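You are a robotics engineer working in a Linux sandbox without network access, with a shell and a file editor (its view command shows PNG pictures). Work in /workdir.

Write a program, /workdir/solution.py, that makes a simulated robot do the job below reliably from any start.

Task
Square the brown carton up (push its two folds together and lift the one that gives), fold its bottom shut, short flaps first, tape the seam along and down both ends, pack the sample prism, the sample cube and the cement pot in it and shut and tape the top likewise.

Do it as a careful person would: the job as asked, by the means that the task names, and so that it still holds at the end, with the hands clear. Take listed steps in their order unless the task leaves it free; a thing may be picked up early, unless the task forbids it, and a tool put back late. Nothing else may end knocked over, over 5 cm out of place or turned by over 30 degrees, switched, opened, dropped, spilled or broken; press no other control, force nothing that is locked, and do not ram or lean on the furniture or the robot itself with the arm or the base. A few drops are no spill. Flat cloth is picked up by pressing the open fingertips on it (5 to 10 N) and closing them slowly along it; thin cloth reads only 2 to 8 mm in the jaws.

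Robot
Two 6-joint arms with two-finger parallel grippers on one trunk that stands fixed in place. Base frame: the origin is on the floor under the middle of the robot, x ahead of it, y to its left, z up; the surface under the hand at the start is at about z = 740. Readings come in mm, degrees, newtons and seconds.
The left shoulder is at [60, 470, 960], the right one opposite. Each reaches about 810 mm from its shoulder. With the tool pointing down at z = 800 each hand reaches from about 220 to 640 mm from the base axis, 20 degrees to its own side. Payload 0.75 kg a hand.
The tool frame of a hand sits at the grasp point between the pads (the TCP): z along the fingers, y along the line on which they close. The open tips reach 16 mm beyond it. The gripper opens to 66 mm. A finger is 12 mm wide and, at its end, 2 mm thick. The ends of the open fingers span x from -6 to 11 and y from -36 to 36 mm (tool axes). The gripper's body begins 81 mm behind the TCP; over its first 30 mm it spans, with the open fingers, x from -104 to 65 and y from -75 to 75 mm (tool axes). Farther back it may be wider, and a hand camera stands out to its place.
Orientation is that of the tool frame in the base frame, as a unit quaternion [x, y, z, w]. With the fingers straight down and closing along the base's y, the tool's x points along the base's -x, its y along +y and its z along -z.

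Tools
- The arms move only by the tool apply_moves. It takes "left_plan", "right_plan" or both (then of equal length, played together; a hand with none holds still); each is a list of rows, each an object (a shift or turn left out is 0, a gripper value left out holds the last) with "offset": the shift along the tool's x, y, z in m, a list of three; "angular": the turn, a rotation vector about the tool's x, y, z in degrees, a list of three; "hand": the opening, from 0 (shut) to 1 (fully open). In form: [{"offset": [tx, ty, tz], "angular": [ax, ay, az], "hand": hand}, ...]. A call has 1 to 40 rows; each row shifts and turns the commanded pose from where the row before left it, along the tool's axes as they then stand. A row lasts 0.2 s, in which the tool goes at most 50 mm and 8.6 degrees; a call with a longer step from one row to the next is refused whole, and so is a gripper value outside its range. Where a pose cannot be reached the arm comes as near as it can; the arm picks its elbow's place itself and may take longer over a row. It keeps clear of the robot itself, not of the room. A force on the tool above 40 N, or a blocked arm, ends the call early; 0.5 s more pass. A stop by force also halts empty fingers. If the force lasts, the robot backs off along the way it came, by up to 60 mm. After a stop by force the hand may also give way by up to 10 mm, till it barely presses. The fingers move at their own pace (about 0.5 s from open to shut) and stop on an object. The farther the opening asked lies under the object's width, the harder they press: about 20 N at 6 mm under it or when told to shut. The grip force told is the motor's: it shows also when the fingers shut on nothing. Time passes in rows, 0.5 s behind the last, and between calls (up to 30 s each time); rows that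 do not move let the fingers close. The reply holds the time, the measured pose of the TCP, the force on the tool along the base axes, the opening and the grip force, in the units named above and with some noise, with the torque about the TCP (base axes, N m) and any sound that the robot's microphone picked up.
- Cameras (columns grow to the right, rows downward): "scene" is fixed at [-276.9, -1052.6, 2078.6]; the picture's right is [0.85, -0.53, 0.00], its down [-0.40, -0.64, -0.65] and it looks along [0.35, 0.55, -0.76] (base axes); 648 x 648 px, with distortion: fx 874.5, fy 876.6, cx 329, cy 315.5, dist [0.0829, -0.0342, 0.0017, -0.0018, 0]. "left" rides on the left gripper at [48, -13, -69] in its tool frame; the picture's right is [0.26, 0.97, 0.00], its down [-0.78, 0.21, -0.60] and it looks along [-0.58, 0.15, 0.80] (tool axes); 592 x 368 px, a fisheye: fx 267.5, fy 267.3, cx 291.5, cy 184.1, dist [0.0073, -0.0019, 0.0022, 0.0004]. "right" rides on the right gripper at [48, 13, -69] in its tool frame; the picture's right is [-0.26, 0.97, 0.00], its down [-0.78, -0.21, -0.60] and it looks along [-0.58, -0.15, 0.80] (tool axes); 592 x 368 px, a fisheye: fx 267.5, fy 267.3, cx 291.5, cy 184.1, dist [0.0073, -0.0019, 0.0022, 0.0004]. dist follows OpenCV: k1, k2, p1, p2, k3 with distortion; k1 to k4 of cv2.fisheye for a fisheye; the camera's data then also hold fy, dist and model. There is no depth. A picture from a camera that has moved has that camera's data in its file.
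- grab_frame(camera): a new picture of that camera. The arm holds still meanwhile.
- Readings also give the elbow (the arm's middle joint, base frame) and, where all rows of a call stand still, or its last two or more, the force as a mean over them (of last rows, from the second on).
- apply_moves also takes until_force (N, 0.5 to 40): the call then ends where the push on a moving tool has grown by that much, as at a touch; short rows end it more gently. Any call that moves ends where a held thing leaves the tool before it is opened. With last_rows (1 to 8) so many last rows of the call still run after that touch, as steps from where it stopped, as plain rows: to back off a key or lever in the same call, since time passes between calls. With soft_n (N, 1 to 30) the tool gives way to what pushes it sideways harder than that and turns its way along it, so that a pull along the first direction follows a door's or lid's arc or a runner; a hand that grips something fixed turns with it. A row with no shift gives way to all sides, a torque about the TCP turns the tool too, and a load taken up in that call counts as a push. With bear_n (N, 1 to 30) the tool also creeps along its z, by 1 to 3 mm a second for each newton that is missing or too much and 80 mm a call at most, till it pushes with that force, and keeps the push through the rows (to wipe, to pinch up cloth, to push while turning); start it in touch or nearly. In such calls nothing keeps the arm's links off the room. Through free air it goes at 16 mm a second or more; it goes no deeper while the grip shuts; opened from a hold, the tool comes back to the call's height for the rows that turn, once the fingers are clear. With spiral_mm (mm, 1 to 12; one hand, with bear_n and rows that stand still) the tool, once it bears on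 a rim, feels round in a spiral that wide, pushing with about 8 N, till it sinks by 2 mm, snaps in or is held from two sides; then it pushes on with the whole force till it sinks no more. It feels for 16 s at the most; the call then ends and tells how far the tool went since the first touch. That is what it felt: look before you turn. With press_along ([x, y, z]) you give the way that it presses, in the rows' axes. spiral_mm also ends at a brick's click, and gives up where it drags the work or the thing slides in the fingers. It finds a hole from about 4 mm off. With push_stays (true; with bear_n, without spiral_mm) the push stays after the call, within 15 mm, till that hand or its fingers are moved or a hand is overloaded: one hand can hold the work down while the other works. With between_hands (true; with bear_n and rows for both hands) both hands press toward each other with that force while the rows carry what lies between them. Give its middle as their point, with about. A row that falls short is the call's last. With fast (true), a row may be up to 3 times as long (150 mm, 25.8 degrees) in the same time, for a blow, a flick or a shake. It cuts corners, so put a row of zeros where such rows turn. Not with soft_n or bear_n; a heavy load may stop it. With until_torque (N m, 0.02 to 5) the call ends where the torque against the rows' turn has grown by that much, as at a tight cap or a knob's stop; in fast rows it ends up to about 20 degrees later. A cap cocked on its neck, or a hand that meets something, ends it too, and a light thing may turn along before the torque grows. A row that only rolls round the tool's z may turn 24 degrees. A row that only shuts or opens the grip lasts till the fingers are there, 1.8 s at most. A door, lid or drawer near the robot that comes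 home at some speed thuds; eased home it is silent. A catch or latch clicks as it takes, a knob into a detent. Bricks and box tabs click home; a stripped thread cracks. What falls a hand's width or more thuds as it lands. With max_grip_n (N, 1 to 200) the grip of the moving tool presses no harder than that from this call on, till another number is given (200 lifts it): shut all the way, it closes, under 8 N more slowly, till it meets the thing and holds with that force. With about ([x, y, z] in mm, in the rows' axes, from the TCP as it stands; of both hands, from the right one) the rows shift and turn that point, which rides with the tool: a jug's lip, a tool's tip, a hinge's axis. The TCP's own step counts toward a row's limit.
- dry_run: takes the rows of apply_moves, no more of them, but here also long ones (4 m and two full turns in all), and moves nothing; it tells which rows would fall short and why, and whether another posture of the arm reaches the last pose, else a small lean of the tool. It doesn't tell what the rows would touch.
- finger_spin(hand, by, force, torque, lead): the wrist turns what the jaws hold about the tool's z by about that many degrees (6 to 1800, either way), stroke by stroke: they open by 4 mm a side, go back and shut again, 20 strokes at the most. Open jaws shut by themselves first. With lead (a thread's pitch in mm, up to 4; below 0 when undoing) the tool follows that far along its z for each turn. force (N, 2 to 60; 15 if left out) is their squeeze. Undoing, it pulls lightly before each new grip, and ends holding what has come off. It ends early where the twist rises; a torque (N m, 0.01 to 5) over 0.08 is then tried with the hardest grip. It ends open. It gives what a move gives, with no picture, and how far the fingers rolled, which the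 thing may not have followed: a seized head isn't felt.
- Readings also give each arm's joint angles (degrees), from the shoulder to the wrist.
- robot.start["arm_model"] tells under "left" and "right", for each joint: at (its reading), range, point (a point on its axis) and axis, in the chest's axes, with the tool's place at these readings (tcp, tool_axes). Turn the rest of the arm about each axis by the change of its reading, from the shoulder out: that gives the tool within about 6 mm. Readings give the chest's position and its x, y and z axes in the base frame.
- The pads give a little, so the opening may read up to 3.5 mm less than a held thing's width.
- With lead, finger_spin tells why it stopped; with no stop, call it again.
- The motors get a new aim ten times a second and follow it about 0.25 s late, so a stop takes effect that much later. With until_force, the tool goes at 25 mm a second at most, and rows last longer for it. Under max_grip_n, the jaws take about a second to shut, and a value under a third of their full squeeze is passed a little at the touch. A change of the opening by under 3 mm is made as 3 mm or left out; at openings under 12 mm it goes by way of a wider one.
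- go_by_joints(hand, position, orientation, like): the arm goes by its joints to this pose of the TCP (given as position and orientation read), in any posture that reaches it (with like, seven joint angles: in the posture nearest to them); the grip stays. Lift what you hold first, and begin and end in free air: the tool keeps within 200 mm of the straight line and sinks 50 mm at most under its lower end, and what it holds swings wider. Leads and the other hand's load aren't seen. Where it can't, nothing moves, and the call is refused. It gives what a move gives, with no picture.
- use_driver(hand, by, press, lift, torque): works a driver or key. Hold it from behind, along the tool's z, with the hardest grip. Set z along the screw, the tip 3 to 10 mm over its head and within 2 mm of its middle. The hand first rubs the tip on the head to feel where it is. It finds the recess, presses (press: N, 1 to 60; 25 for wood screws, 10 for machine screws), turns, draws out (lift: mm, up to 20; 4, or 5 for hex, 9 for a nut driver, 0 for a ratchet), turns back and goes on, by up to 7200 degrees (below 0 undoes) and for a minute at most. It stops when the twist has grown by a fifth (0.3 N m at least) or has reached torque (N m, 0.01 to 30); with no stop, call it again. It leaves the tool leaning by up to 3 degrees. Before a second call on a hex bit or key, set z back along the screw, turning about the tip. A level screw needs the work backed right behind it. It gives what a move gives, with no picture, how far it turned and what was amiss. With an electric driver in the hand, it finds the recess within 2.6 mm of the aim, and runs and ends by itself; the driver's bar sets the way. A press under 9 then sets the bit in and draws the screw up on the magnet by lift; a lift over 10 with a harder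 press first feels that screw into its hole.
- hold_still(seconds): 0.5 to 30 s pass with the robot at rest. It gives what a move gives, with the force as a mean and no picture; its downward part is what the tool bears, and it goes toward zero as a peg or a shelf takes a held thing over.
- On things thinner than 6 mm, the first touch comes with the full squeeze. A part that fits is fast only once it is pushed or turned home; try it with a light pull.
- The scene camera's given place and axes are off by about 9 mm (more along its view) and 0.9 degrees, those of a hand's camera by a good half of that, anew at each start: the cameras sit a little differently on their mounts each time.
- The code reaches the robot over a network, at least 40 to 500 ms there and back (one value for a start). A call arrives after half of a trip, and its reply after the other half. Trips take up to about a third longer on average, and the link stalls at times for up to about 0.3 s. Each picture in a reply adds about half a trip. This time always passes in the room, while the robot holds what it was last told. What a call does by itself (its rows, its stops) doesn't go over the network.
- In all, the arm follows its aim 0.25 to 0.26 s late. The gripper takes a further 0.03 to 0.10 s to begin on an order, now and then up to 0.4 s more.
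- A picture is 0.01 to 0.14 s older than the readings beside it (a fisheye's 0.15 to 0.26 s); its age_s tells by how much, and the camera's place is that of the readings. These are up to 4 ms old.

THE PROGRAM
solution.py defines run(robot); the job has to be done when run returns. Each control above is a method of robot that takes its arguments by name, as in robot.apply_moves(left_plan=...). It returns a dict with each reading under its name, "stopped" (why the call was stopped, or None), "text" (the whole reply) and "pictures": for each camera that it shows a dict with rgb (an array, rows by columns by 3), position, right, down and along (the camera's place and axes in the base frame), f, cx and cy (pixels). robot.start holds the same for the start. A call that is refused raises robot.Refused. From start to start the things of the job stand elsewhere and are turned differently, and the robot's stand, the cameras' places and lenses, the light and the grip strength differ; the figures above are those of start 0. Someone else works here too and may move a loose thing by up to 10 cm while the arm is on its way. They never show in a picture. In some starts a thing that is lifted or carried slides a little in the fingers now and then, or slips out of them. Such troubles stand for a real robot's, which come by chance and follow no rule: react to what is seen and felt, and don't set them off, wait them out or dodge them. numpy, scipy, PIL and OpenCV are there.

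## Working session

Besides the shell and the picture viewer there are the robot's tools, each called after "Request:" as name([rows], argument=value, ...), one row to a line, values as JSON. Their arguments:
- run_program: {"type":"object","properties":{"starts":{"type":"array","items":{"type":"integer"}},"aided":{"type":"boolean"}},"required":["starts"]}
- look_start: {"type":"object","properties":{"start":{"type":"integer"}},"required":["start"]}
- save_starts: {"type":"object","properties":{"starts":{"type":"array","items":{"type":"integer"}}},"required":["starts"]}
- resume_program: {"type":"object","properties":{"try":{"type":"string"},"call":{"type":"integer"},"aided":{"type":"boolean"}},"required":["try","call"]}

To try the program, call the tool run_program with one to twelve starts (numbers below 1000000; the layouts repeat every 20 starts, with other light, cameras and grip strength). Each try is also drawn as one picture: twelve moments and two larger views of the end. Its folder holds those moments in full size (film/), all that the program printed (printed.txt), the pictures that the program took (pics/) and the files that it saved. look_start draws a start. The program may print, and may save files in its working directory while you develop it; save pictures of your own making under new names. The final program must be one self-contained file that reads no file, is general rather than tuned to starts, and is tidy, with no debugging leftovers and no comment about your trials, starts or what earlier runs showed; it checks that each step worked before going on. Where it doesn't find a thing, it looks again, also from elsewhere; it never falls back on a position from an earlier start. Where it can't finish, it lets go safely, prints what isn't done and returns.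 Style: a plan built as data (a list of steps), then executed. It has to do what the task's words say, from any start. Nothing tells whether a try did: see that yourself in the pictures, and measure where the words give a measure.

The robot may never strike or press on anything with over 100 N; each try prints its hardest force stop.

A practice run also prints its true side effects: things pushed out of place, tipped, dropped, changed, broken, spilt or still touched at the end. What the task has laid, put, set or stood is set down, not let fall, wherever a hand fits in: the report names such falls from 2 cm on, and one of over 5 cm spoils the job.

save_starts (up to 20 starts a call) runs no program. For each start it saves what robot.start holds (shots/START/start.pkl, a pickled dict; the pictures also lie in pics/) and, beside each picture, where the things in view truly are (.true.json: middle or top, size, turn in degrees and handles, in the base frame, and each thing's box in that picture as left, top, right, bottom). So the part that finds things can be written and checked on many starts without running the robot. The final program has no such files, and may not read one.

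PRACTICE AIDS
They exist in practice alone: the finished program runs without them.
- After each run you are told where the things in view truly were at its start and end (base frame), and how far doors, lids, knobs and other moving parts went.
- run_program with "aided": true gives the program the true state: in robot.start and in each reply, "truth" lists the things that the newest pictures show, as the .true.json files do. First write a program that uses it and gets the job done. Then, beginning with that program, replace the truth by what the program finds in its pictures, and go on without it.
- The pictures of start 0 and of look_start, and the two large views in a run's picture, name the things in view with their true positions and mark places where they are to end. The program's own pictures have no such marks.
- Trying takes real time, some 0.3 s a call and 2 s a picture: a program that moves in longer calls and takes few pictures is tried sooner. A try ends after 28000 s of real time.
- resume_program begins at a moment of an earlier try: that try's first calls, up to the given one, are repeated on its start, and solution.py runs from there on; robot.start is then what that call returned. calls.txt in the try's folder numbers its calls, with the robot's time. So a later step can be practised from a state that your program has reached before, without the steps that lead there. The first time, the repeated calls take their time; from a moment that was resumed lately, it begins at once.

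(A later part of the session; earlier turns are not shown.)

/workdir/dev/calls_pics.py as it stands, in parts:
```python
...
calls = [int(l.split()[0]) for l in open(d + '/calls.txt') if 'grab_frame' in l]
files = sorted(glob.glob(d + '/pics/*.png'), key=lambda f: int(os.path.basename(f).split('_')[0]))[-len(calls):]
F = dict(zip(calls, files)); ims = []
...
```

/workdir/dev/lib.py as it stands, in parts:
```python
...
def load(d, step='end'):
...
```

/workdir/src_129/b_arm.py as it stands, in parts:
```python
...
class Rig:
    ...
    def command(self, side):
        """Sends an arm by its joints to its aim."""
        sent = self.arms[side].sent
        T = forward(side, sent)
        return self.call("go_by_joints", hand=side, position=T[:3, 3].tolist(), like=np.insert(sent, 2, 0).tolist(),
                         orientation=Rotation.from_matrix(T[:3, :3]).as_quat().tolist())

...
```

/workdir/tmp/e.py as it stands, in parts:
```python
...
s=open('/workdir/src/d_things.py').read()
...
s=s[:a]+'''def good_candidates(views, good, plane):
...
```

Request:
run_program(starts=[109,110,111,112,113,114,115,116,117,118,119,120])

```text
start 109: the program ran to its end; ended at 1812 s after 1137 calls; force stops 0; side effects: none; picture: runs/129_start109/film.png
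truly, at the start (base frame, mm): brown carton middle [359.0, -145.0, 742.0], turned -55.0 degrees; sample prism middle [501.0, 235.0, 760.0], turned -130.0 degrees; brown carton inside top [318.0, -173.0, 828.0], turned -55.0 degrees; sample cube middle [297.0, 252.0, 765.0], turned -109.0 degrees; cement pot middle [487.0, 65.0, 763.0], turned 34.0 degrees; brown carton left wall middle [338.0, -116.0, 749.0], turned to 2.0 degrees (shut 90.0, open 0.0); brown carton front bottom flap middle [277.0, -201.0, 742.0], turned to 0.0 degrees (shut 90.0, open 0.0); brown carton left bottom flap middle [260.0, -170.0, 749.0], turned to 0.0 degrees (shut 90.0, open 0.0); brown carton back wall middle [455.0, -284.0, 752.0], turned to 178.0 degrees (shut 90.0, open 0.0); brown carton back bottom flap middle [374.0, -341.0, 752.0], turned to 0.0 degrees (shut 90.0, open 0.0); brown carton left top flap middle [417.0, -62.0, 749.0], turned to 0.0 degrees (shut 90.0, open 0.0); brown carton front top flap middle [440.0, -88.0, 742.0], turned to 0.0 degrees (shut 90.0, open 0.0); brown carton right wall middle [475.0, -313.0, 745.0], turned to 2.0 degrees (shut 90.0, open 0.0); brown carton right bottom flap middle [397.0, -367.0, 745.0], turned to -0.0 degrees (shut 90.0, open 0.0); brown carton back top flap middle [537.0, -228.0, 752.0], turned to 0.0 degrees (shut 90.0, open 0.0); blue tape gun middle [457.0, -499.0, 769.0], turned 1.0 degrees
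truly, at the end (base frame, mm): brown carton middle [411.0, -84.0, 797.0], turned -91.0 degrees; blue tape gun middle [455.0, -503.0, 769.0], turned -1.0 degrees; brown carton right top flap middle [323.0, -161.0, 849.0], turned to 90.6 degrees (shut 90.0, open 0.0)
truly, parts that move: brown carton left wall turns from 90 (shut) to 0 (open) degrees: 2 at the start, 2 to 134.1 on the way, 90 at the end; brown carton front bottom flap turns from 90 (shut) to 0 (open) degrees: 0 at the start, -1.5 to 90.6 on the way, 90 at the end; brown carton left bottom flap turns from 90 (shut) to 0 (open) degrees: 0 at the start, 0 to 160.3 on the way, 89.7 at the end; brown carton back wall turns from 90 (shut) to 0 (open) degrees: 178 at the start, 45.9 to 178 on the way, 90 at the end; brown carton back bottom flap turns from 90 (shut) to 0 (open) degrees: 0 at the start, -1.5 to 90.6 on the way, 90 at the end; brown carton left top flap turns from 90 (shut) to 0 (open) degrees: 0 at the start, 0 to 114.2 on the way, 90 at the end; brown carton front top flap turns from 90 (shut) to 0 (open) degrees: 0 at the start, -0.1 to 90.8 on the way, 90.1 at the end; brown carton right wall turns from 90 (shut) to 0 (open) degrees: 2 at the start, 2 to 134.1 on the way, 90 at the end
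tape bottom: stopped in row 5 (right hand): the held thing left the tool

start 110: the program ran to its end; ended at 1687 s after 1178 calls; force stops 0; side effects: none; picture: runs/129_start110/film.png
truly, at the start (base frame, mm): brown carton middle [376.0, -222.0, 742.0], turned -83.0 degrees; sample prism middle [555.0, 40.0, 760.0], turned -159.0 degrees; brown carton inside top [327.0, -228.0, 828.0], turned -83.0 degrees; sample cube middle [316.0, 174.0, 765.0], turned -27.0 degrees; cement pot middle [314.0, 5.0, 763.0], turned 93.0 degrees; brown carton left wall middle [372.0, -187.0, 749.0], turned to 2.0 degrees (shut 90.0, open 0.0); brown carton left top flap middle [466.0, -176.0, 749.0], turned to 0.0 degrees (shut 90.0, open 0.0); brown carton left bottom flap middle [278.0, -198.0, 749.0], turned to 0.0 degrees (shut 90.0, open 0.0); brown carton front bottom flap middle [278.0, -233.0, 742.0], turned to 0.0 degrees (shut 90.0, open 0.0); brown carton front top flap middle [474.0, -210.0, 742.0], turned to 0.0 degrees (shut 90.0, open 0.0); brown carton back bottom flap middle [298.0, -402.0, 752.0], turned to 0.0 degrees (shut 90.0, open 0.0); brown carton back wall middle [396.0, -391.0, 752.0], turned to 178.0 degrees (shut 90.0, open 0.0); brown carton right bottom flap middle [306.0, -436.0, 745.0], turned to -0.0 degrees (shut 90.0, open 0.0); brown carton right wall middle [400.0, -426.0, 745.0], turned to 2.0 degrees (shut 90.0, open 0.0); brown carton back top flap middle [494.0, -379.0, 752.0], turned to 0.0 degrees (shut 90.0, open 0.0); brown carton right top flap middle [494.0, -414.0, 745.0], turned to -0.0 degrees (shut 90.0, open 0.0)
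truly, at the end (base frame, mm): brown carton middle [413.0, -79.0, 797.0], turned -87.0 degrees; brown carton right top flap middle [328.0, -165.0, 849.0], turned to 90.2 degrees (shut 90.0, open 0.0)
truly, parts that move: brown carton left wall turns from 90 (shut) to 0 (open) degrees: 2 at the start, 2 to 133.8 on the way, 87.7 at the end; brown carton left top flap turns from 90 (shut) to 0 (open) degrees: 0 at the start, 0 to 114.4 on the way, 90 at the end; brown carton left bottom flap turns from 90 (shut) to 0 (open) degrees: 0 at the start, 0 to 159.8 on the way, 89.7 at the end; brown carton front bottom flap turns from 90 (shut) to 0 (open) degrees: 0 at the start, -0.2 to 90.3 on the way, 90 at the end; brown carton front top flap turns from 90 (shut) to 0 (open) degrees: 0 at the start, -0.5 to 90.9 on the way, 90.1 at the end; brown carton back bottom flap turns from 90 (shut) to 0 (open) degrees: 0 at the start, -0.4 to 90.3 on the way, 89.9 at the end; brown carton back wall turns from 90 (shut) to 0 (open) degrees: 178 at the start, 46.2 to 178 on the way, 92.3 at the end; brown carton right bottom flap turns from 90 (shut) to 0 (open) degrees: -0 at the start, -0 to 158.6 on the way, 89.8 at the end
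make room: the cement pot is no longer under the hand

start 111: the program ran to its end; ended at 1597 s after 1131 calls; force stops 0; side effects: none; picture: runs/129_start111/film.png
truly, at the start (base frame, mm): brown carton middle [428.0, -152.0, 742.0], turned -99.0 degrees; sample prism middle [659.0, 99.0, 760.0], turned 51.0 degrees; brown carton inside top [379.0, -144.0, 828.0], turned -99.0 degrees; sample cube middle [403.0, 93.0, 765.0], turned 10.0 degrees; cement pot middle [538.0, 189.0, 763.0], turned 44.0 degrees; brown carton front bottom flap middle [330.0, -136.0, 742.0], turned to 0.0 degrees (shut 90.0, open 0.0); brown carton back bottom flap middle [304.0, -304.0, 752.0], turned to 0.0 degrees (shut 90.0, open 0.0); brown carton back wall middle [402.0, -320.0, 752.0], turned to 178.0 degrees (shut 90.0, open 0.0); brown carton left bottom flap middle [340.0, -102.0, 749.0], turned to 0.0 degrees (shut 90.0, open 0.0); brown carton left wall middle [434.0, -117.0, 749.0], turned to 2.0 degrees (shut 90.0, open 0.0); brown carton right bottom flap middle [303.0, -340.0, 745.0], turned to -0.0 degrees (shut 90.0, open 0.0); brown carton right wall middle [396.0, -354.0, 745.0], turned to 2.0 degrees (shut 90.0, open 0.0); brown carton front top flap middle [526.0, -167.0, 742.0], turned to 0.0 degrees (shut 90.0, open 0.0); brown carton back top flap middle [500.0, -335.0, 752.0], turned to 0.0 degrees (shut 90.0, open 0.0); brown carton left top flap middle [527.0, -132.0, 749.0], turned to 0.0 degrees (shut 90.0, open 0.0); brown carton right top flap middle [490.0, -369.0, 745.0], turned to -0.0 degrees (shut 90.0, open 0.0)
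truly, at the end (base frame, mm): brown carton middle [420.0, -74.0, 797.0], turned -89.0 degrees; blue tape gun middle [434.0, -580.0, 769.0], turned 10.0 degrees; brown carton right top flap middle [333.0, -157.0, 849.0], turned to 90.0 degrees (shut 90.0, open 0.0)
truly, parts that move: brown carton front bottom flap turns from 90 (shut) to 0 (open) degrees: 0 at the start, 0 to 90.3 on the way, 90 at the end; brown carton back bottom flap turns from 90 (shut) to 0 (open) degrees: 0 at the start, 0 to 90.3 on the way, 90 at the end; brown carton back wall turns from 90 (shut) to 0 (open) degrees: 178 at the start, 45.1 to 178 on the way, 92.2 at the end; brown carton left bottom flap turns from 90 (shut) to 0 (open) degrees: 0 at the start, 0 to 159 on the way, 89.7 at the end; brown carton left wall turns from 90 (shut) to 0 (open) degrees: 2 at the start, 2 to 134.9 on the way, 87.8 at the end; brown carton right bottom flap turns from 90 (shut) to 0 (open) degrees: -0 at the start, -0 to 157.7 on the way, 89.7 at the end; brown carton right wall turns from 90 (shut) to 0 (open) degrees: 2 at the start, 2 to 134.9 on the way, 87.8 at the end; brown carton front top flap turns from 90 (shut) to 0 (open) degrees: 0 at the start, -0.5 to 90.9 on the way, 90.1 at the end

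start 112: the program ran to its end; ended at 2185 s after 1484 calls; force stops 0; side effects: none; picture: runs/129_start112/film.png
truly, at the start (base frame, mm): brown carton middle [264.0, -231.0, 742.0], turned -101.0 degrees; sample prism middle [405.0, 203.0, 760.0], turned 169.0 degrees; brown carton inside top [215.0, -222.0, 828.0], turned -101.0 degrees; sample cube middle [340.0, -43.0, 765.0], turned -169.0 degrees; cement pot middle [319.0, 97.0, 763.0], turned 141.0 degrees; brown carton back top flap middle [327.0, -417.0, 752.0], turned to 0.0 degrees (shut 90.0, open 0.0); brown carton right top flap middle [316.0, -451.0, 745.0], turned to -0.0 degrees (shut 90.0, open 0.0); brown carton left wall middle [271.0, -197.0, 749.0], turned to 2.0 degrees (shut 90.0, open 0.0); brown carton left top flap middle [364.0, -216.0, 749.0], turned to 0.0 degrees (shut 90.0, open 0.0); brown carton left bottom flap middle [177.0, -178.0, 749.0], turned to 0.0 degrees (shut 90.0, open 0.0); brown carton back wall middle [230.0, -398.0, 752.0], turned to 178.0 degrees (shut 90.0, open 0.0); brown carton front top flap middle [361.0, -251.0, 742.0], turned to 0.0 degrees (shut 90.0, open 0.0); brown carton right wall middle [223.0, -433.0, 745.0], turned to 2.0 degrees (shut 90.0, open 0.0); brown carton front bottom flap middle [167.0, -212.0, 742.0], turned to 0.0 degrees (shut 90.0, open 0.0); leaflet middle [636.0, -195.0, 873.0], turned -69.0 degrees; blue tape gun middle [329.0, -703.0, 769.0], turned 22.0 degrees
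truly, at the end (base frame, mm): brown carton middle [410.0, -75.0, 797.0], turned -91.0 degrees; brown carton right top flap middle [320.0, -155.0, 849.0], turned to 90.0 degrees (shut 90.0, open 0.0)
truly, parts that move: brown carton back top flap turns from 90 (shut) to 0 (open) degrees: 0 at the start, -1.3 to 90.3 on the way, 90.3 at the end; brown carton right top flap turns from 90 (shut) to 0 (open) degrees: -0 at the start, -0 to 157.4 on the way, 90 at the end; brown carton left wall turns from 90 (shut) to 0 (open) degrees: 2 at the start, 2 to 134.8 on the way, 88 at the end; brown carton left top flap turns from 90 (shut) to 0 (open) degrees: 0 at the start, 0 to 112.5 on the way, 90 at the end; brown carton left bottom flap turns from 90 (shut) to 0 (open) degrees: 0 at the start, 0 to 160.3 on the way, 89.7 at the end; brown carton back wall turns from 90 (shut) to 0 (open) degrees: 178 at the start, 45.2 to 178 on the way, 92 at the end; brown carton front top flap turns from 90 (shut) to 0 (open) degrees: 0 at the start, -1.5 to 90.8 on the way, 90.1 at the end; brown carton right wall turns from 90 (shut) to 0 (open) degrees: 2 at the start, 2 to 134.8 on the way, 88 at the end
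tape bottom: stopped in row 13 (right hand): the held thing left the tool
tape top: stopped in row 12 (right hand): the held thing left the tool

start 113: the program ran to its end; ended at 2170 s after 1359 calls; force stops 0; side effects: none; picture: runs/129_start113/film.png
truly, at the start (base frame, mm): brown carton middle [447.0, -94.0, 742.0], turned -108.0 degrees; sample prism middle [496.0, 125.0, 760.0], turned -152.0 degrees; brown carton inside top [399.0, -79.0, 828.0], turned -108.0 degrees; sample cube middle [267.0, 158.0, 765.0], turned -87.0 degrees; cement pot middle [379.0, 236.0, 763.0], turned 70.0 degrees; brown carton front bottom flap middle [353.0, -64.0, 742.0], turned to 0.0 degrees (shut 90.0, open 0.0); brown carton left bottom flap middle [367.0, -32.0, 749.0], turned to 0.0 degrees (shut 90.0, open 0.0); brown carton back bottom flap middle [300.0, -226.0, 752.0], turned to 0.0 degrees (shut 90.0, open 0.0); brown carton left wall middle [458.0, -61.0, 749.0], turned to 2.0 degrees (shut 90.0, open 0.0); brown carton back wall middle [394.0, -256.0, 752.0], turned to 178.0 degrees (shut 90.0, open 0.0); brown carton left top flap middle [548.0, -90.0, 749.0], turned to 0.0 degrees (shut 90.0, open 0.0); brown carton front top flap middle [541.0, -125.0, 742.0], turned to 0.0 degrees (shut 90.0, open 0.0); brown carton back top flap middle [488.0, -286.0, 752.0], turned to 0.0 degrees (shut 90.0, open 0.0)
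truly, at the end (base frame, mm): brown carton middle [412.0, -79.0, 797.0], turned -91.0 degrees; blue tape gun middle [434.0, -574.0, 769.0], turned 1.0 degrees; brown carton right top flap middle [324.0, -157.0, 849.0], turned to 90.4 degrees (shut 90.0, open 0.0)
truly, parts that move: brown carton front bottom flap turns from 90 (shut) to 0 (open) degrees: 0 at the start, 0 to 90.7 on the way, 90 at the end; brown carton left bottom flap turns from 90 (shut) to 0 (open) degrees: 0 at the start, 0 to 158.9 on the way, 89.9 at the end; brown carton back bottom flap turns from 90 (shut) to 0 (open) degrees: 0 at the start, 0 to 90.7 on the way, 90 at the end; brown carton left wall turns from 90 (shut) to 0 (open) degrees: 2 at the start, 2 to 133.8 on the way, 89.6 at the end; brown carton back wall turns from 90 (shut) to 0 (open) degrees: 178 at the start, 46.2 to 178 on the way, 90.4 at the end; brown carton left top flap turns from 90 (shut) to 0 (open) degrees: 0 at the start, 0 to 113.5 on the way, 90 at the end; brown carton front top flap turns from 90 (shut) to 0 (open) degrees: 0 at the start, 0 to 90.4 on the way, 90.1 at the end; brown carton back top flap turns from 90 (shut) to 0 (open) degrees: 0 at the start, -1.7 to 90.3 on the way, 90.3 at the end
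check top: the tape does not run all the way

start 114: the program ran to its end; ended at 1539 s after 1102 calls; force stops 0; side effects: none; picture: runs/129_start114/film.png
truly, at the start (base frame, mm): brown carton middle [400.0, -165.0, 742.0], turned -90.0 degrees; sample prism middle [536.0, 168.0, 760.0], turned -50.0 degrees; brown carton inside top [350.0, -165.0, 828.0], turned -90.0 degrees; sample cube middle [318.0, 72.0, 765.0], turned -53.0 degrees; cement pot middle [417.0, 162.0, 763.0], turned 175.0 degrees; brown carton left wall middle [400.0, -130.0, 749.0], turned to 2.0 degrees (shut 90.0, open 0.0); brown carton front bottom flap middle [301.0, -165.0, 742.0], turned to 0.0 degrees (shut 90.0, open 0.0); brown carton left bottom flap middle [305.0, -130.0, 749.0], turned to 0.0 degrees (shut 90.0, open 0.0); brown carton back wall middle [400.0, -335.0, 752.0], turned to 178.0 degrees (shut 90.0, open 0.0); brown carton back bottom flap middle [301.0, -335.0, 752.0], turned to 0.0 degrees (shut 90.0, open 0.0); brown carton left top flap middle [495.0, -130.0, 749.0], turned to 0.0 degrees (shut 90.0, open 0.0); brown carton front top flap middle [499.0, -165.0, 742.0], turned to 0.0 degrees (shut 90.0, open 0.0); brown carton right wall middle [400.0, -370.0, 745.0], turned to 2.0 degrees (shut 90.0, open 0.0); brown carton right bottom flap middle [305.0, -370.0, 745.0], turned to -0.0 degrees (shut 90.0, open 0.0); brown carton back top flap middle [499.0, -335.0, 752.0], turned to 0.0 degrees (shut 90.0, open 0.0); brown carton right top flap middle [495.0, -370.0, 745.0], turned to -0.0 degrees (shut 90.0, open 0.0)
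truly, at the end (base frame, mm): brown carton middle [402.0, -75.0, 797.0], turned -94.0 degrees; blue tape gun middle [412.0, -607.0, 769.0], turned 10.0 degrees; brown carton right top flap middle [308.0, -151.0, 849.0], turned to 90.0 degrees (shut 90.0, open 0.0)
truly, parts that move: brown carton left wall turns from 90 (shut) to 0 (open) degrees: 2 at the start, 2 to 134 on the way, 87.7 at the end; brown carton front bottom flap turns from 90 (shut) to 0 (open) degrees: 0 at the start, 0 to 90.3 on the way, 90 at the end; brown carton left bottom flap turns from 90 (shut) to 0 (open) degrees: 0 at the start, 0 to 160 on the way, 89.7 at the end; brown carton back wall turns from 90 (shut) to 0 (open) degrees: 178 at the start, 46 to 178 on the way, 92.3 at the end; brown carton back bottom flap turns from 90 (shut) to 0 (open) degrees: 0 at the start, 0 to 90.3 on the way, 90 at the end; brown carton left top flap turns from 90 (shut) to 0 (open) degrees: 0 at the start, 0 to 112.7 on the way, 90 at the end; brown carton front top flap turns from 90 (shut) to 0 (open) degrees: 0 at the start, -0.6 to 90.8 on the way, 90.1 at the end; brown carton right wall turns from 90 (shut) to 0 (open) degrees: 2 at the start, 2 to 134 on the way, 87.7 at the end

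start 115: the program ran to its end; ended at 1576 s after 1109 calls; force stops 0; side effects: none; picture: runs/129_start115/film.png
truly, at the start (base frame, mm): brown carton middle [361.0, -83.0, 742.0], turned -91.0 degrees; sample prism middle [459.0, 196.0, 760.0], turned -2.0 degrees; brown carton inside top [312.0, -82.0, 828.0], turned -91.0 degrees; sample cube middle [271.0, 109.0, 765.0], turned 8.0 degrees; cement pot middle [365.0, 288.0, 763.0], turned 68.0 degrees; brown carton left wall middle [362.0, -48.0, 749.0], turned to 2.0 degrees (shut 90.0, open 0.0); brown carton left bottom flap middle [267.0, -46.0, 749.0], turned to 0.0 degrees (shut 90.0, open 0.0); brown carton front bottom flap middle [263.0, -81.0, 742.0], turned to 0.0 degrees (shut 90.0, open 0.0); brown carton left top flap middle [457.0, -50.0, 749.0], turned to 0.0 degrees (shut 90.0, open 0.0); brown carton front top flap middle [460.0, -85.0, 742.0], turned to 0.0 degrees (shut 90.0, open 0.0); brown carton back wall middle [358.0, -253.0, 752.0], turned to 178.0 degrees (shut 90.0, open 0.0); brown carton back bottom flap middle [259.0, -251.0, 752.0], turned to 0.0 degrees (shut 90.0, open 0.0); brown carton back top flap middle [457.0, -255.0, 752.0], turned to 0.0 degrees (shut 90.0, open 0.0); leaflet middle [746.0, -94.0, 873.0], turned -105.0 degrees
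truly, at the end (base frame, mm): brown carton middle [392.0, -84.0, 797.0], turned -93.0 degrees; brown carton right top flap middle [300.0, -159.0, 849.0], turned to 90.0 degrees (shut 90.0, open 0.0)
truly, parts that move: brown carton left wall turns from 90 (shut) to 0 (open) degrees: 2 at the start, 2 to 134.4 on the way, 88.9 at the end; brown carton left bottom flap turns from 90 (shut) to 0 (open) degrees: 0 at the start, 0 to 159.3 on the way, 89.9 at the end; brown carton front bottom flap turns from 90 (shut) to 0 (open) degrees: 0 at the start, 0 to 90.4 on the way, 90.1 at the end; brown carton left top flap turns from 90 (shut) to 0 (open) degrees: 0 at the start, 0 to 112.8 on the way, 90 at the end; brown carton front top flap turns from 90 (shut) to 0 (open) degrees: 0 at the start, -0.6 to 90.5 on the way, 90.1 at the end; brown carton back wall turns from 90 (shut) to 0 (open) degrees: 178 at the start, 45.6 to 178 on the way, 91.1 at the end; brown carton back bottom flap turns from 90 (shut) to 0 (open) degrees: 0 at the start, 0 to 90.5 on the way, 89.9 at the end; brown carton back top flap turns from 90 (shut) to 0 (open) degrees: 0 at the start, -1.6 to 90.3 on the way, 90.3 at the end

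start 116: the program ran to its end; ended at 1782 s after 1252 calls; force stops 0; side effects: none; picture: runs/129_start116/film.png
truly, at the start (base frame, mm): brown carton middle [400.0, -115.0, 742.0], turned -90.0 degrees; sample prism middle [582.0, 134.0, 760.0], turned -57.0 degrees; brown carton inside top [350.0, -115.0, 828.0], turned -90.0 degrees; sample cube middle [466.0, 58.0, 765.0], turned -169.0 degrees; cement pot middle [341.0, 141.0, 763.0], turned 51.0 degrees; brown carton left wall middle [400.0, -80.0, 749.0], turned to 2.0 degrees (shut 90.0, open 0.0); brown carton left bottom flap middle [305.0, -80.0, 749.0], turned to 0.0 degrees (shut 90.0, open 0.0); brown carton left top flap middle [495.0, -80.0, 749.0], turned to 0.0 degrees (shut 90.0, open 0.0); brown carton front bottom flap middle [301.0, -115.0, 742.0], turned to 0.0 degrees (shut 90.0, open 0.0); brown carton front top flap middle [499.0, -115.0, 742.0], turned to 0.0 degrees (shut 90.0, open 0.0); brown carton back bottom flap middle [301.0, -285.0, 752.0], turned to 0.0 degrees (shut 90.0, open 0.0); brown carton back wall middle [400.0, -285.0, 752.0], turned to 178.0 degrees (shut 90.0, open 0.0); brown carton right bottom flap middle [305.0, -320.0, 745.0], turned to -0.0 degrees (shut 90.0, open 0.0); brown carton right wall middle [400.0, -320.0, 745.0], turned to 2.0 degrees (shut 90.0, open 0.0); brown carton back top flap middle [499.0, -285.0, 752.0], turned to 0.0 degrees (shut 90.0, open 0.0); brown carton right top flap middle [495.0, -320.0, 745.0], turned to -0.0 degrees (shut 90.0, open 0.0)
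truly, at the end (base frame, mm): brown carton middle [403.0, -74.0, 797.0], turned -91.0 degrees; blue tape gun middle [413.0, -559.0, 769.0], turned 10.0 degrees
truly, parts that move: brown carton left wall turns from 90 (shut) to 0 (open) degrees: 2 at the start, 2 to 133.9 on the way, 88.3 at the end; brown carton left bottom flap turns from 90 (shut) to 0 (open) degrees: 0 at the start, 0 to 158.9 on the way, 89.7 at the end; brown carton left top flap turns from 90 (shut) to 0 (open) degrees: 0 at the start, 0 to 114 on the way, 90 at the end; brown carton front bottom flap turns from 90 (shut) to 0 (open) degrees: 0 at the start, 0 to 90.3 on the way, 90 at the end; brown carton front top flap turns from 90 (shut) to 0 (open) degrees: 0 at the start, -0.4 to 90.9 on the way, 90.1 at the end; brown carton back bottom flap turns from 90 (shut) to 0 (open) degrees: 0 at the start, 0 to 90.4 on the way, 90 at the end; brown carton back wall turns from 90 (shut) to 0 (open) degrees: 178 at the start, 46.1 to 178 on the way, 91.7 at the end; brown carton right bottom flap turns from 90 (shut) to 0 (open) degrees: -0 at the start, -0 to 157.4 on the way, 89.7 at the end
make room: stopped in row 6 (left hand): the held thing left the tool
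pack prism: stopped in row 6 (left hand): the held thing left the tool

start 117: the program ran to its end; ended at 1545 s after 1105 calls; force stops 0; side effects: none; picture: runs/129_start117/film.png
truly, at the start (base frame, mm): brown carton middle [347.0, -151.0, 742.0], turned -71.0 degrees; sample prism middle [434.0, 267.0, 760.0], turned -100.0 degrees; brown carton inside top [300.0, -167.0, 828.0], turned -71.0 degrees; sample cube middle [364.0, 112.0, 765.0], turned -90.0 degrees; cement pot middle [582.0, 156.0, 763.0], turned -134.0 degrees; brown carton left bottom flap middle [246.0, -148.0, 749.0], turned to 0.0 degrees (shut 90.0, open 0.0); brown carton left wall middle [336.0, -117.0, 749.0], turned to 2.0 degrees (shut 90.0, open 0.0); brown carton front bottom flap middle [254.0, -183.0, 742.0], turned to 0.0 degrees (shut 90.0, open 0.0); brown carton left top flap middle [426.0, -87.0, 749.0], turned to 0.0 degrees (shut 90.0, open 0.0); brown carton back bottom flap middle [309.0, -343.0, 752.0], turned to 0.0 degrees (shut 90.0, open 0.0); brown carton back wall middle [402.0, -311.0, 752.0], turned to 178.0 degrees (shut 90.0, open 0.0); brown carton front top flap middle [441.0, -118.0, 742.0], turned to 0.0 degrees (shut 90.0, open 0.0); brown carton right bottom flap middle [324.0, -375.0, 745.0], turned to -0.0 degrees (shut 90.0, open 0.0); brown carton right wall middle [414.0, -345.0, 745.0], turned to 2.0 degrees (shut 90.0, open 0.0); brown carton back top flap middle [496.0, -279.0, 752.0], turned to 0.0 degrees (shut 90.0, open 0.0); brown carton right top flap middle [504.0, -314.0, 745.0], turned to -0.0 degrees (shut 90.0, open 0.0)
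truly, at the end (base frame, mm): brown carton middle [397.0, -79.0, 797.0], turned -91.0 degrees; brown carton right top flap middle [307.0, -159.0, 849.0], turned to 90.0 degrees (shut 90.0, open 0.0)
truly, parts that move: brown carton left bottom flap turns from 90 (shut) to 0 (open) degrees: 0 at the start, 0 to 160.1 on the way, 89.7 at the end; brown carton left wall turns from 90 (shut) to 0 (open) degrees: 2 at the start, 2 to 133.8 on the way, 88 at the end; brown carton front bottom flap turns from 90 (shut) to 0 (open) degrees: 0 at the start, 0 to 90.3 on the way, 90.1 at the end; brown carton left top flap turns from 90 (shut) to 0 (open) degrees: 0 at the start, 0 to 111.9 on the way, 90 at the end; brown carton back bottom flap turns from 90 (shut) to 0 (open) degrees: 0 at the start, 0 to 90.3 on the way, 90 at the end; brown carton back wall turns from 90 (shut) to 0 (open) degrees: 178 at the start, 46.2 to 178 on the way, 92 at the end; brown carton front top flap turns from 90 (shut) to 0 (open) degrees: 0 at the start, 0 to 90.8 on the way, 90.1 at the end; brown carton right bottom flap turns from 90 (shut) to 0 (open) degrees: -0 at the start, -0 to 158 on the way, 89.7 at the end
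pack pot: the cement pot lies too far out to be lifted

start 118: the program ran to its end; ended at 1956 s after 1139 calls; force stops 0; side effects: none; picture: runs/129_start118/film.png
truly, at the start (base frame, mm): brown carton middle [385.0, -118.0, 742.0], turned -106.0 degrees; sample prism middle [539.0, 68.0, 760.0], turned -104.0 degrees; brown carton inside top [338.0, -104.0, 828.0], turned -106.0 degrees; sample cube middle [418.0, 73.0, 765.0], turned -10.0 degrees; cement pot middle [347.0, 185.0, 763.0], turned 173.0 degrees; brown carton front bottom flap middle [290.0, -90.0, 742.0], turned to 0.0 degrees (shut 90.0, open 0.0); brown carton left bottom flap middle [304.0, -57.0, 749.0], turned to 0.0 degrees (shut 90.0, open 0.0); brown carton back bottom flap middle [243.0, -253.0, 752.0], turned to 0.0 degrees (shut 90.0, open 0.0); brown carton left wall middle [395.0, -84.0, 749.0], turned to 2.0 degrees (shut 90.0, open 0.0); brown carton back wall middle [338.0, -281.0, 752.0], turned to 178.0 degrees (shut 90.0, open 0.0); brown carton right bottom flap middle [237.0, -288.0, 745.0], turned to -0.0 degrees (shut 90.0, open 0.0); brown carton front top flap middle [480.0, -145.0, 742.0], turned to 0.0 degrees (shut 90.0, open 0.0); brown carton left top flap middle [486.0, -111.0, 749.0], turned to 0.0 degrees (shut 90.0, open 0.0); brown carton back top flap middle [433.0, -309.0, 752.0], turned to 0.0 degrees (shut 90.0, open 0.0)
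truly, at the end (base frame, mm): brown carton middle [413.0, -79.0, 797.0], turned -92.0 degrees; brown carton right top flap middle [322.0, -158.0, 849.0], turned to 90.6 degrees (shut 90.0, open 0.0)
truly, parts that move: brown carton front bottom flap turns from 90 (shut) to 0 (open) degrees: 0 at the start, 0 to 90.3 on the way, 90 at the end; brown carton left bottom flap turns from 90 (shut) to 0 (open) degrees: 0 at the start, 0 to 160.1 on the way, 89.7 at the end; brown carton back bottom flap turns from 90 (shut) to 0 (open) degrees: 0 at the start, 0 to 90.4 on the way, 89.8 at the end; brown carton left wall turns from 90 (shut) to 0 (open) degrees: 2 at the start, 2 to 133.4 on the way, 87.8 at the end; brown carton back wall turns from 90 (shut) to 0 (open) degrees: 178 at the start, 46.6 to 178 on the way, 92.2 at the end; brown carton right bottom flap turns from 90 (shut) to 0 (open) degrees: -0 at the start, -0 to 158.1 on the way, 89.7 at the end; brown carton front top flap turns from 90 (shut) to 0 (open) degrees: 0 at the start, -0.2 to 90.9 on the way, 90 at the end; brown carton left top flap turns from 90 (shut) to 0 (open) degrees: 0 at the start, 0 to 114.7 on the way, 90 at the end

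start 119: the program ran to its end; ended at 1547 s after 1148 calls; force stops 0; side effects: none; picture: runs/129_start119/film.png
truly, at the start (base frame, mm): brown carton middle [524.0, -207.0, 742.0], turned -92.0 degrees; sample prism middle [418.0, -19.0, 760.0], turned 159.0 degrees; brown carton inside top [474.0, -206.0, 828.0], turned -92.0 degrees; sample cube middle [592.0, 47.0, 765.0], turned 9.0 degrees; cement pot middle [469.0, 83.0, 763.0], turned -14.0 degrees; brown carton left bottom flap middle [430.0, -169.0, 749.0], turned to 0.0 degrees (shut 90.0, open 0.0); brown carton front bottom flap middle [425.0, -204.0, 742.0], turned to 0.0 degrees (shut 90.0, open 0.0); brown carton back bottom flap middle [420.0, -374.0, 752.0], turned to 0.0 degrees (shut 90.0, open 0.0); brown carton left wall middle [525.0, -172.0, 749.0], turned to 2.0 degrees (shut 90.0, open 0.0); brown carton back wall middle [519.0, -377.0, 752.0], turned to 178.0 degrees (shut 90.0, open 0.0); brown carton left top flap middle [620.0, -175.0, 749.0], turned to 0.0 degrees (shut 90.0, open 0.0); brown carton front top flap middle [623.0, -210.0, 742.0], turned to 0.0 degrees (shut 90.0, open 0.0); brown carton back top flap middle [618.0, -380.0, 752.0], turned to 0.0 degrees (shut 90.0, open 0.0)
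truly, at the end (base frame, mm): brown carton middle [416.0, -79.0, 797.0], turned -90.0 degrees; brown carton right top flap middle [327.0, -161.0, 849.0], turned to 90.0 degrees (shut 90.0, open 0.0)
truly, parts that move: brown carton left bottom flap turns from 90 (shut) to 0 (open) degrees: 0 at the start, 0 to 159.2 on the way, 89.7 at the end; brown carton front bottom flap turns from 90 (shut) to 0 (open) degrees: 0 at the start, 0 to 90.3 on the way, 90 at the end; brown carton back bottom flap turns from 90 (shut) to 0 (open) degrees: 0 at the start, 0 to 90.3 on the way, 90 at the end; brown carton left wall turns from 90 (shut) to 0 (open) degrees: 2 at the start, 2 to 134.4 on the way, 87.7 at the end; brown carton back wall turns from 90 (shut) to 0 (open) degrees: 178 at the start, 45.6 to 178 on the way, 92.3 at the end; brown carton left top flap turns from 90 (shut) to 0 (open) degrees: 0 at the start, 0 to 114.6 on the way, 90 at the end; brown carton front top flap turns from 90 (shut) to 0 (open) degrees: 0 at the start, -1 to 90.9 on the way, 90 at the end; brown carton back top flap turns from 90 (shut) to 0 (open) degrees: 0 at the start, -0.4 to 90.3 on the way, 90.3 at the end

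start 120: the program ran to its end; ended at 1602 s after 1118 calls; force stops 0; side effects: none; picture: runs/129_start120/film.png
truly, at the start (base frame, mm): brown carton middle [299.0, -120.0, 742.0], turned -108.0 degrees; sample prism middle [467.0, 183.0, 760.0], turned -58.0 degrees; brown carton inside top [252.0, -104.0, 828.0], turned -108.0 degrees; sample cube middle [293.0, 56.0, 765.0], turned 89.0 degrees; cement pot middle [257.0, 182.0, 763.0], turned 11.0 degrees; brown carton left wall middle [310.0, -86.0, 749.0], turned to 2.0 degrees (shut 90.0, open 0.0); brown carton left top flap middle [400.0, -116.0, 749.0], turned to 0.0 degrees (shut 90.0, open 0.0); brown carton front top flap middle [393.0, -151.0, 742.0], turned to 0.0 degrees (shut 90.0, open 0.0); brown carton left bottom flap middle [220.0, -56.0, 749.0], turned to 0.0 degrees (shut 90.0, open 0.0); brown carton front bottom flap middle [205.0, -89.0, 742.0], turned to 0.0 degrees (shut 90.0, open 0.0); brown carton back wall middle [246.0, -281.0, 752.0], turned to 178.0 degrees (shut 90.0, open 0.0); brown carton back top flap middle [340.0, -312.0, 752.0], turned to 0.0 degrees (shut 90.0, open 0.0); leaflet middle [604.0, -163.0, 873.0], turned -86.0 degrees; brown carton back bottom flap middle [152.0, -250.0, 752.0], turned to 0.0 degrees (shut 90.0, open 0.0); brown carton right wall middle [235.0, -314.0, 745.0], turned to 2.0 degrees (shut 90.0, open 0.0); brown carton right top flap middle [325.0, -344.0, 745.0], turned to -0.0 degrees (shut 90.0, open 0.0)
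truly, at the end (base frame, mm): brown carton middle [401.0, -82.0, 797.0], turned -93.0 degrees; blue tape gun middle [384.0, -587.0, 769.0], turned -16.0 degrees; brown carton right top flap middle [310.0, -157.0, 849.0], turned to 90.0 degrees (shut 90.0, open 0.0)
truly, parts that move: brown carton left wall turns from 90 (shut) to 0 (open) degrees: 2 at the start, 2 to 134 on the way, 89.5 at the end; brown carton left top flap turns from 90 (shut) to 0 (open) degrees: 0 at the start, 0 to 111.4 on the way, 90 at the end; brown carton front top flap turns from 90 (shut) to 0 (open) degrees: 0 at the start, -0.3 to 90.5 on the way, 90.1 at the end; brown carton left bottom flap turns from 90 (shut) to 0 (open) degrees: 0 at the start, 0 to 159.1 on the way, 89.7 at the end; brown carton front bottom flap turns from 90 (shut) to 0 (open) degrees: 0 at the start, 0 to 90.5 on the way, 90.2 at the end; brown carton back wall turns from 90 (shut) to 0 (open) degrees: 178 at the start, 46 to 178 on the way, 90.5 at the end; brown carton back top flap turns from 90 (shut) to 0 (open) degrees: 0 at the start, -1.9 to 90.3 on the way, 90.3 at the end; brown carton back bottom flap turns from 90 (shut) to 0 (open) degrees: 0 at the start, -0.1 to 90.6 on the way, 90 at the end
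```

```bash
cd /workdir; grep -n "#dev\|truth\|log(" solution.py; cat dev/ends.py; python3 dev/ends.py 129; for d in runs/129_*; do echo $d: $(cat $d/printed.txt | tr '\n' '|'); done
```

```text
652:                                "grey": lambda: 0.5 * np.log(total),
"""ends.py TRY : the last large view of each film"""
import sys,glob,cv2,numpy as np
ims=[]
for d in sorted(glob.glob(f'/workdir/runs/{int(sys.argv[1]):03d}_start*'),key=lambda d:int(d.split('start')[1])):
    im=cv2.imread(d+'/film.png'); im=im[600:1000,120:520].copy(); cv2.putText(im,d.split('_')[-1],(6,20),0,.6,(0,255,255),2); ims.append(im)
while len(ims)%4: ims.append(0*ims[0])
cv2.imwrite('/workdir/tmp/s.png',np.vstack([np.hstack(ims[i:i+4]) for i in range(0,len(ims),4)]))
runs/129_start109: tape bottom: stopped in row 5 (right hand): the held thing left the tool|
runs/129_start110: make room: the cement pot is no longer under the hand|
runs/129_start111:
runs/129_start112: tape bottom: stopped in row 13 (right hand): the held thing left the tool|tape top: stopped in row 12 (right hand): the held thing left the tool|
runs/129_start113: check top: the tape does not run all the way|
runs/129_start114:
runs/129_start115:
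runs/129_start116: make room: stopped in row 6 (left hand): the held thing left the tool|pack prism: stopped in row 6 (left hand): the held thing left the tool|
runs/129_start117: pack pot: the cement pot lies too far out to be lifted|
runs/129_start118:
runs/129_start119:
runs/129_start120:
```

View /workdir/tmp/s.png

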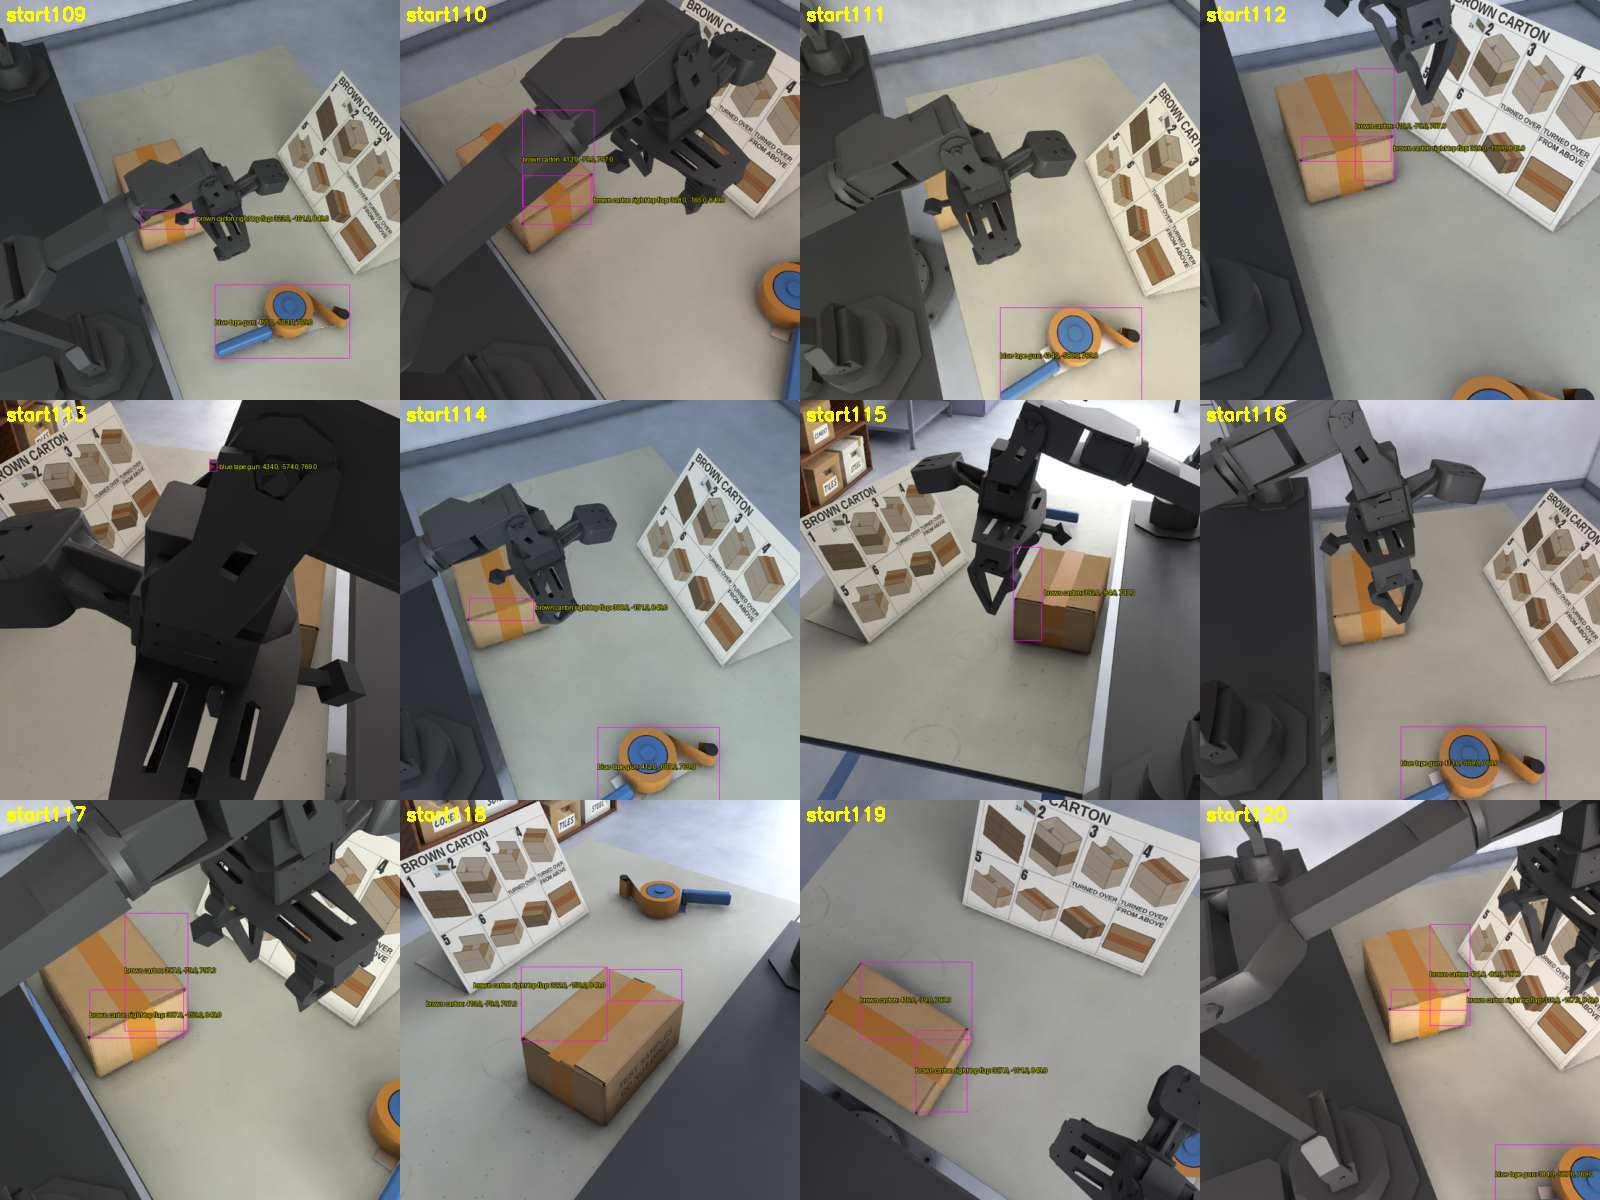

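```bash
cd /workdir && cat > dev/last.py <<'E'
"""last.py TRY : the hand cameras' last pictures of each try"""
import sys,glob,os,cv2,numpy as np
ims=[]
for d in sorted(glob.glob(f'/workdir/runs/{int(sys.argv[1]):03d}_start*'),key=lambda d:int(d.split('start')[1])):
    files=sorted(glob.glob(d+'/pics/*.png'),key=lambda f:int(os.path.basename(f).split('_')[0]))
    for cam in ('left','right'):
        f=[f for f in files if cam in os.path.basename(f)][-1]
        im=cv2.imread(f)[0:200,150:450].copy(); cv2.putText(im,d.split('start')[-1]+cam[0],(4,16),0,.55,(0,255,255),2); ims.append(im)
while len(ims)%6: ims.append(0*ims[0])
cv2.imwrite('/workdir/tmp/s.png',np.vstack([np.hstack(ims[i:i+6]) for i in range(0,len(ims),6)]))
E
python3 dev/last.py 129
```

```text
(no output)
```

View /workdir/tmp/s.png

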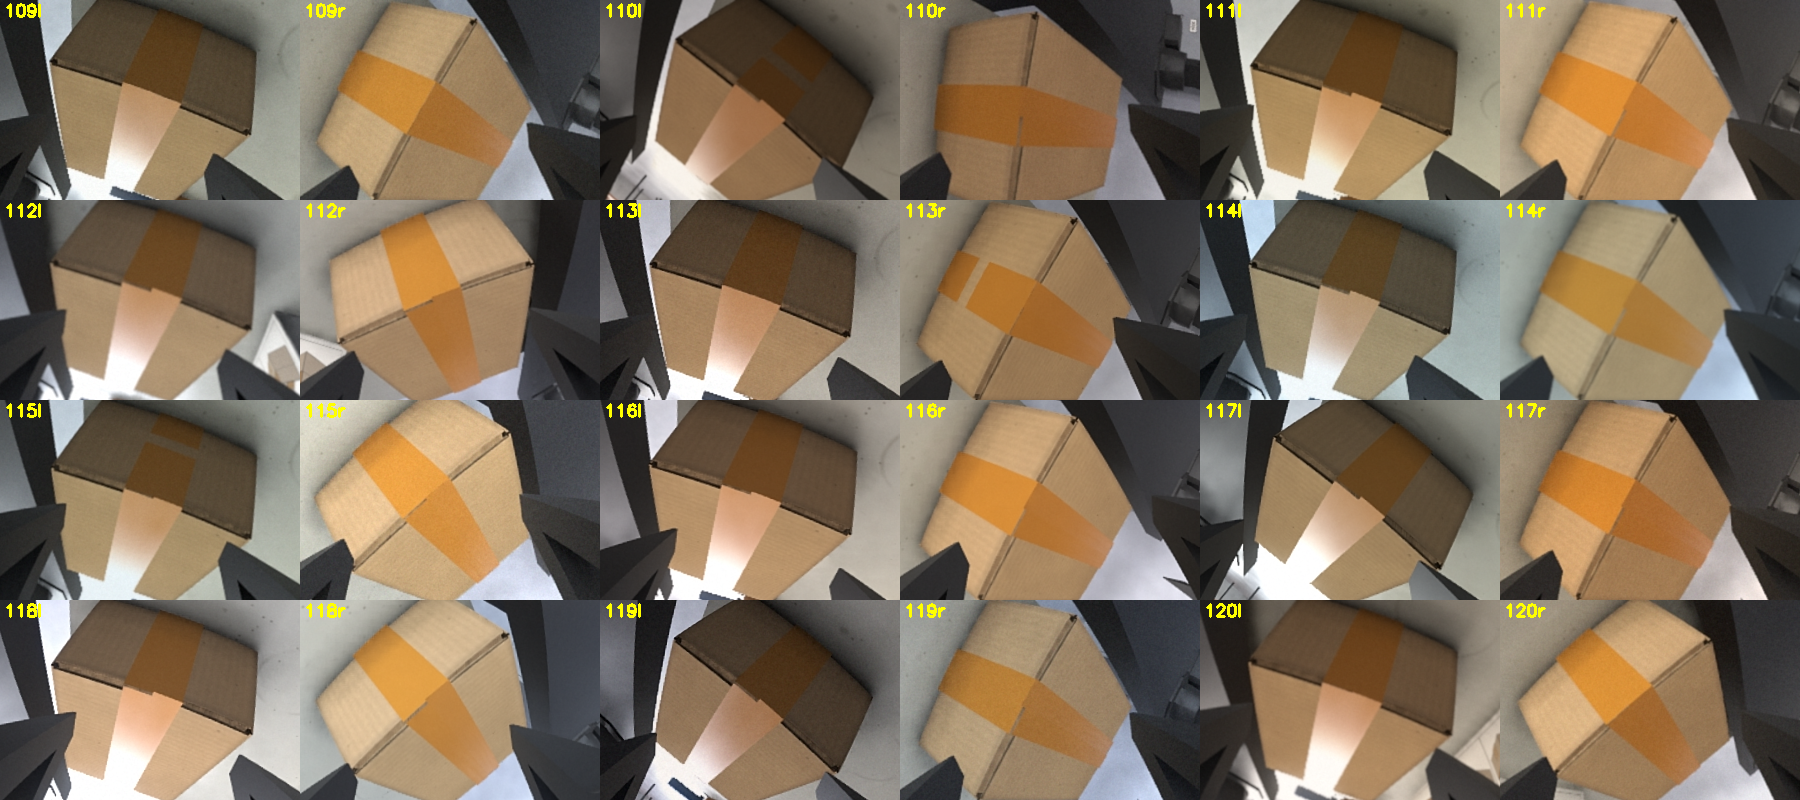

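```bash
cd /workdir && cat > dev/inside.py <<'E'
"""inside.py TRY : the last look into each carton"""
import sys,glob,os,cv2,json,numpy as np
ims=[]
for d in sorted(glob.glob(f'/workdir/runs/{int(sys.argv[1]):03d}_start*'),key=lambda d:int(d.split('start')[1])):
    files=sorted(glob.glob(d+'/pics/*left.png'),key=lambda f:int(os.path.basename(f).split('_')[0]))
    best=None
    for f in files:
        j=json.load(open(f[:-4]+'.json')); p=np.array(j['position'])
        if abs(p[0]-330)<110 and abs(p[1]+80)<75 and p[2]>1000: best=f
    im=cv2.imread(best)[0:260,120:480].copy(); cv2.putText(im,d.split('start')[-1]+' '+os.path.basename(best),(4,16),0,.55,(0,255,255),2); ims.append(im)
while len(ims)%4: ims.append(0*ims[0])
cv2.imwrite('/workdir/tmp/s.png',np.vstack([np.hstack(ims[i:i+4]) for i in range(0,len(ims),4)]))
E
python3 dev/inside.py 129; grep -n "^def check_packed\|^def pack" -A24 src/f_goods.py | cut -d- -f2- | cut -c1-150 | head -50
```

```text
295:def pack(job, good):
    """Sets a good down in the carton; the prism by the far wall, which takes a hand that leans."""
    along, across, lean, tilt = BERTHS[good.name]
    if good.name in job.packed:
        return

    def inside(above, part=1.0):
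        base = job.carton.base

        def hand(angle):
            T = turned(pointing(NONE, base[:3, 0], 90 - angle), base[:3, 0], tilt, NONE)
            lowest = footprint(good, T @ hold)[:, 2].min()
            middle = apply(T @ hold, good.half[2] * Z)
            return shifted(T, (apply(base, part * vec(along, across, 0)) - middle) * (1, 1, 0) + (FLOOR + above - lowest) * Z)

        return job.left.within_reach(hand, lean)

    arrange(job, [good], [])
    take(job, good, lean)
    T, hold = job.left.goal, job.holds["left"][1]
    job.travel("left", shifted(T, (1010 - T[2, 3]) * Z + inward(T) * max(0, reach_of(T) - 490)))
    job.approach_at_spot(lambda _: {"left": inside(225, 0.65)}, None)
    job.move(speed=15, left=[inside(160, 0.65), inside(105), inside(40)])
    T = inside(0)
    release(job, T)
```

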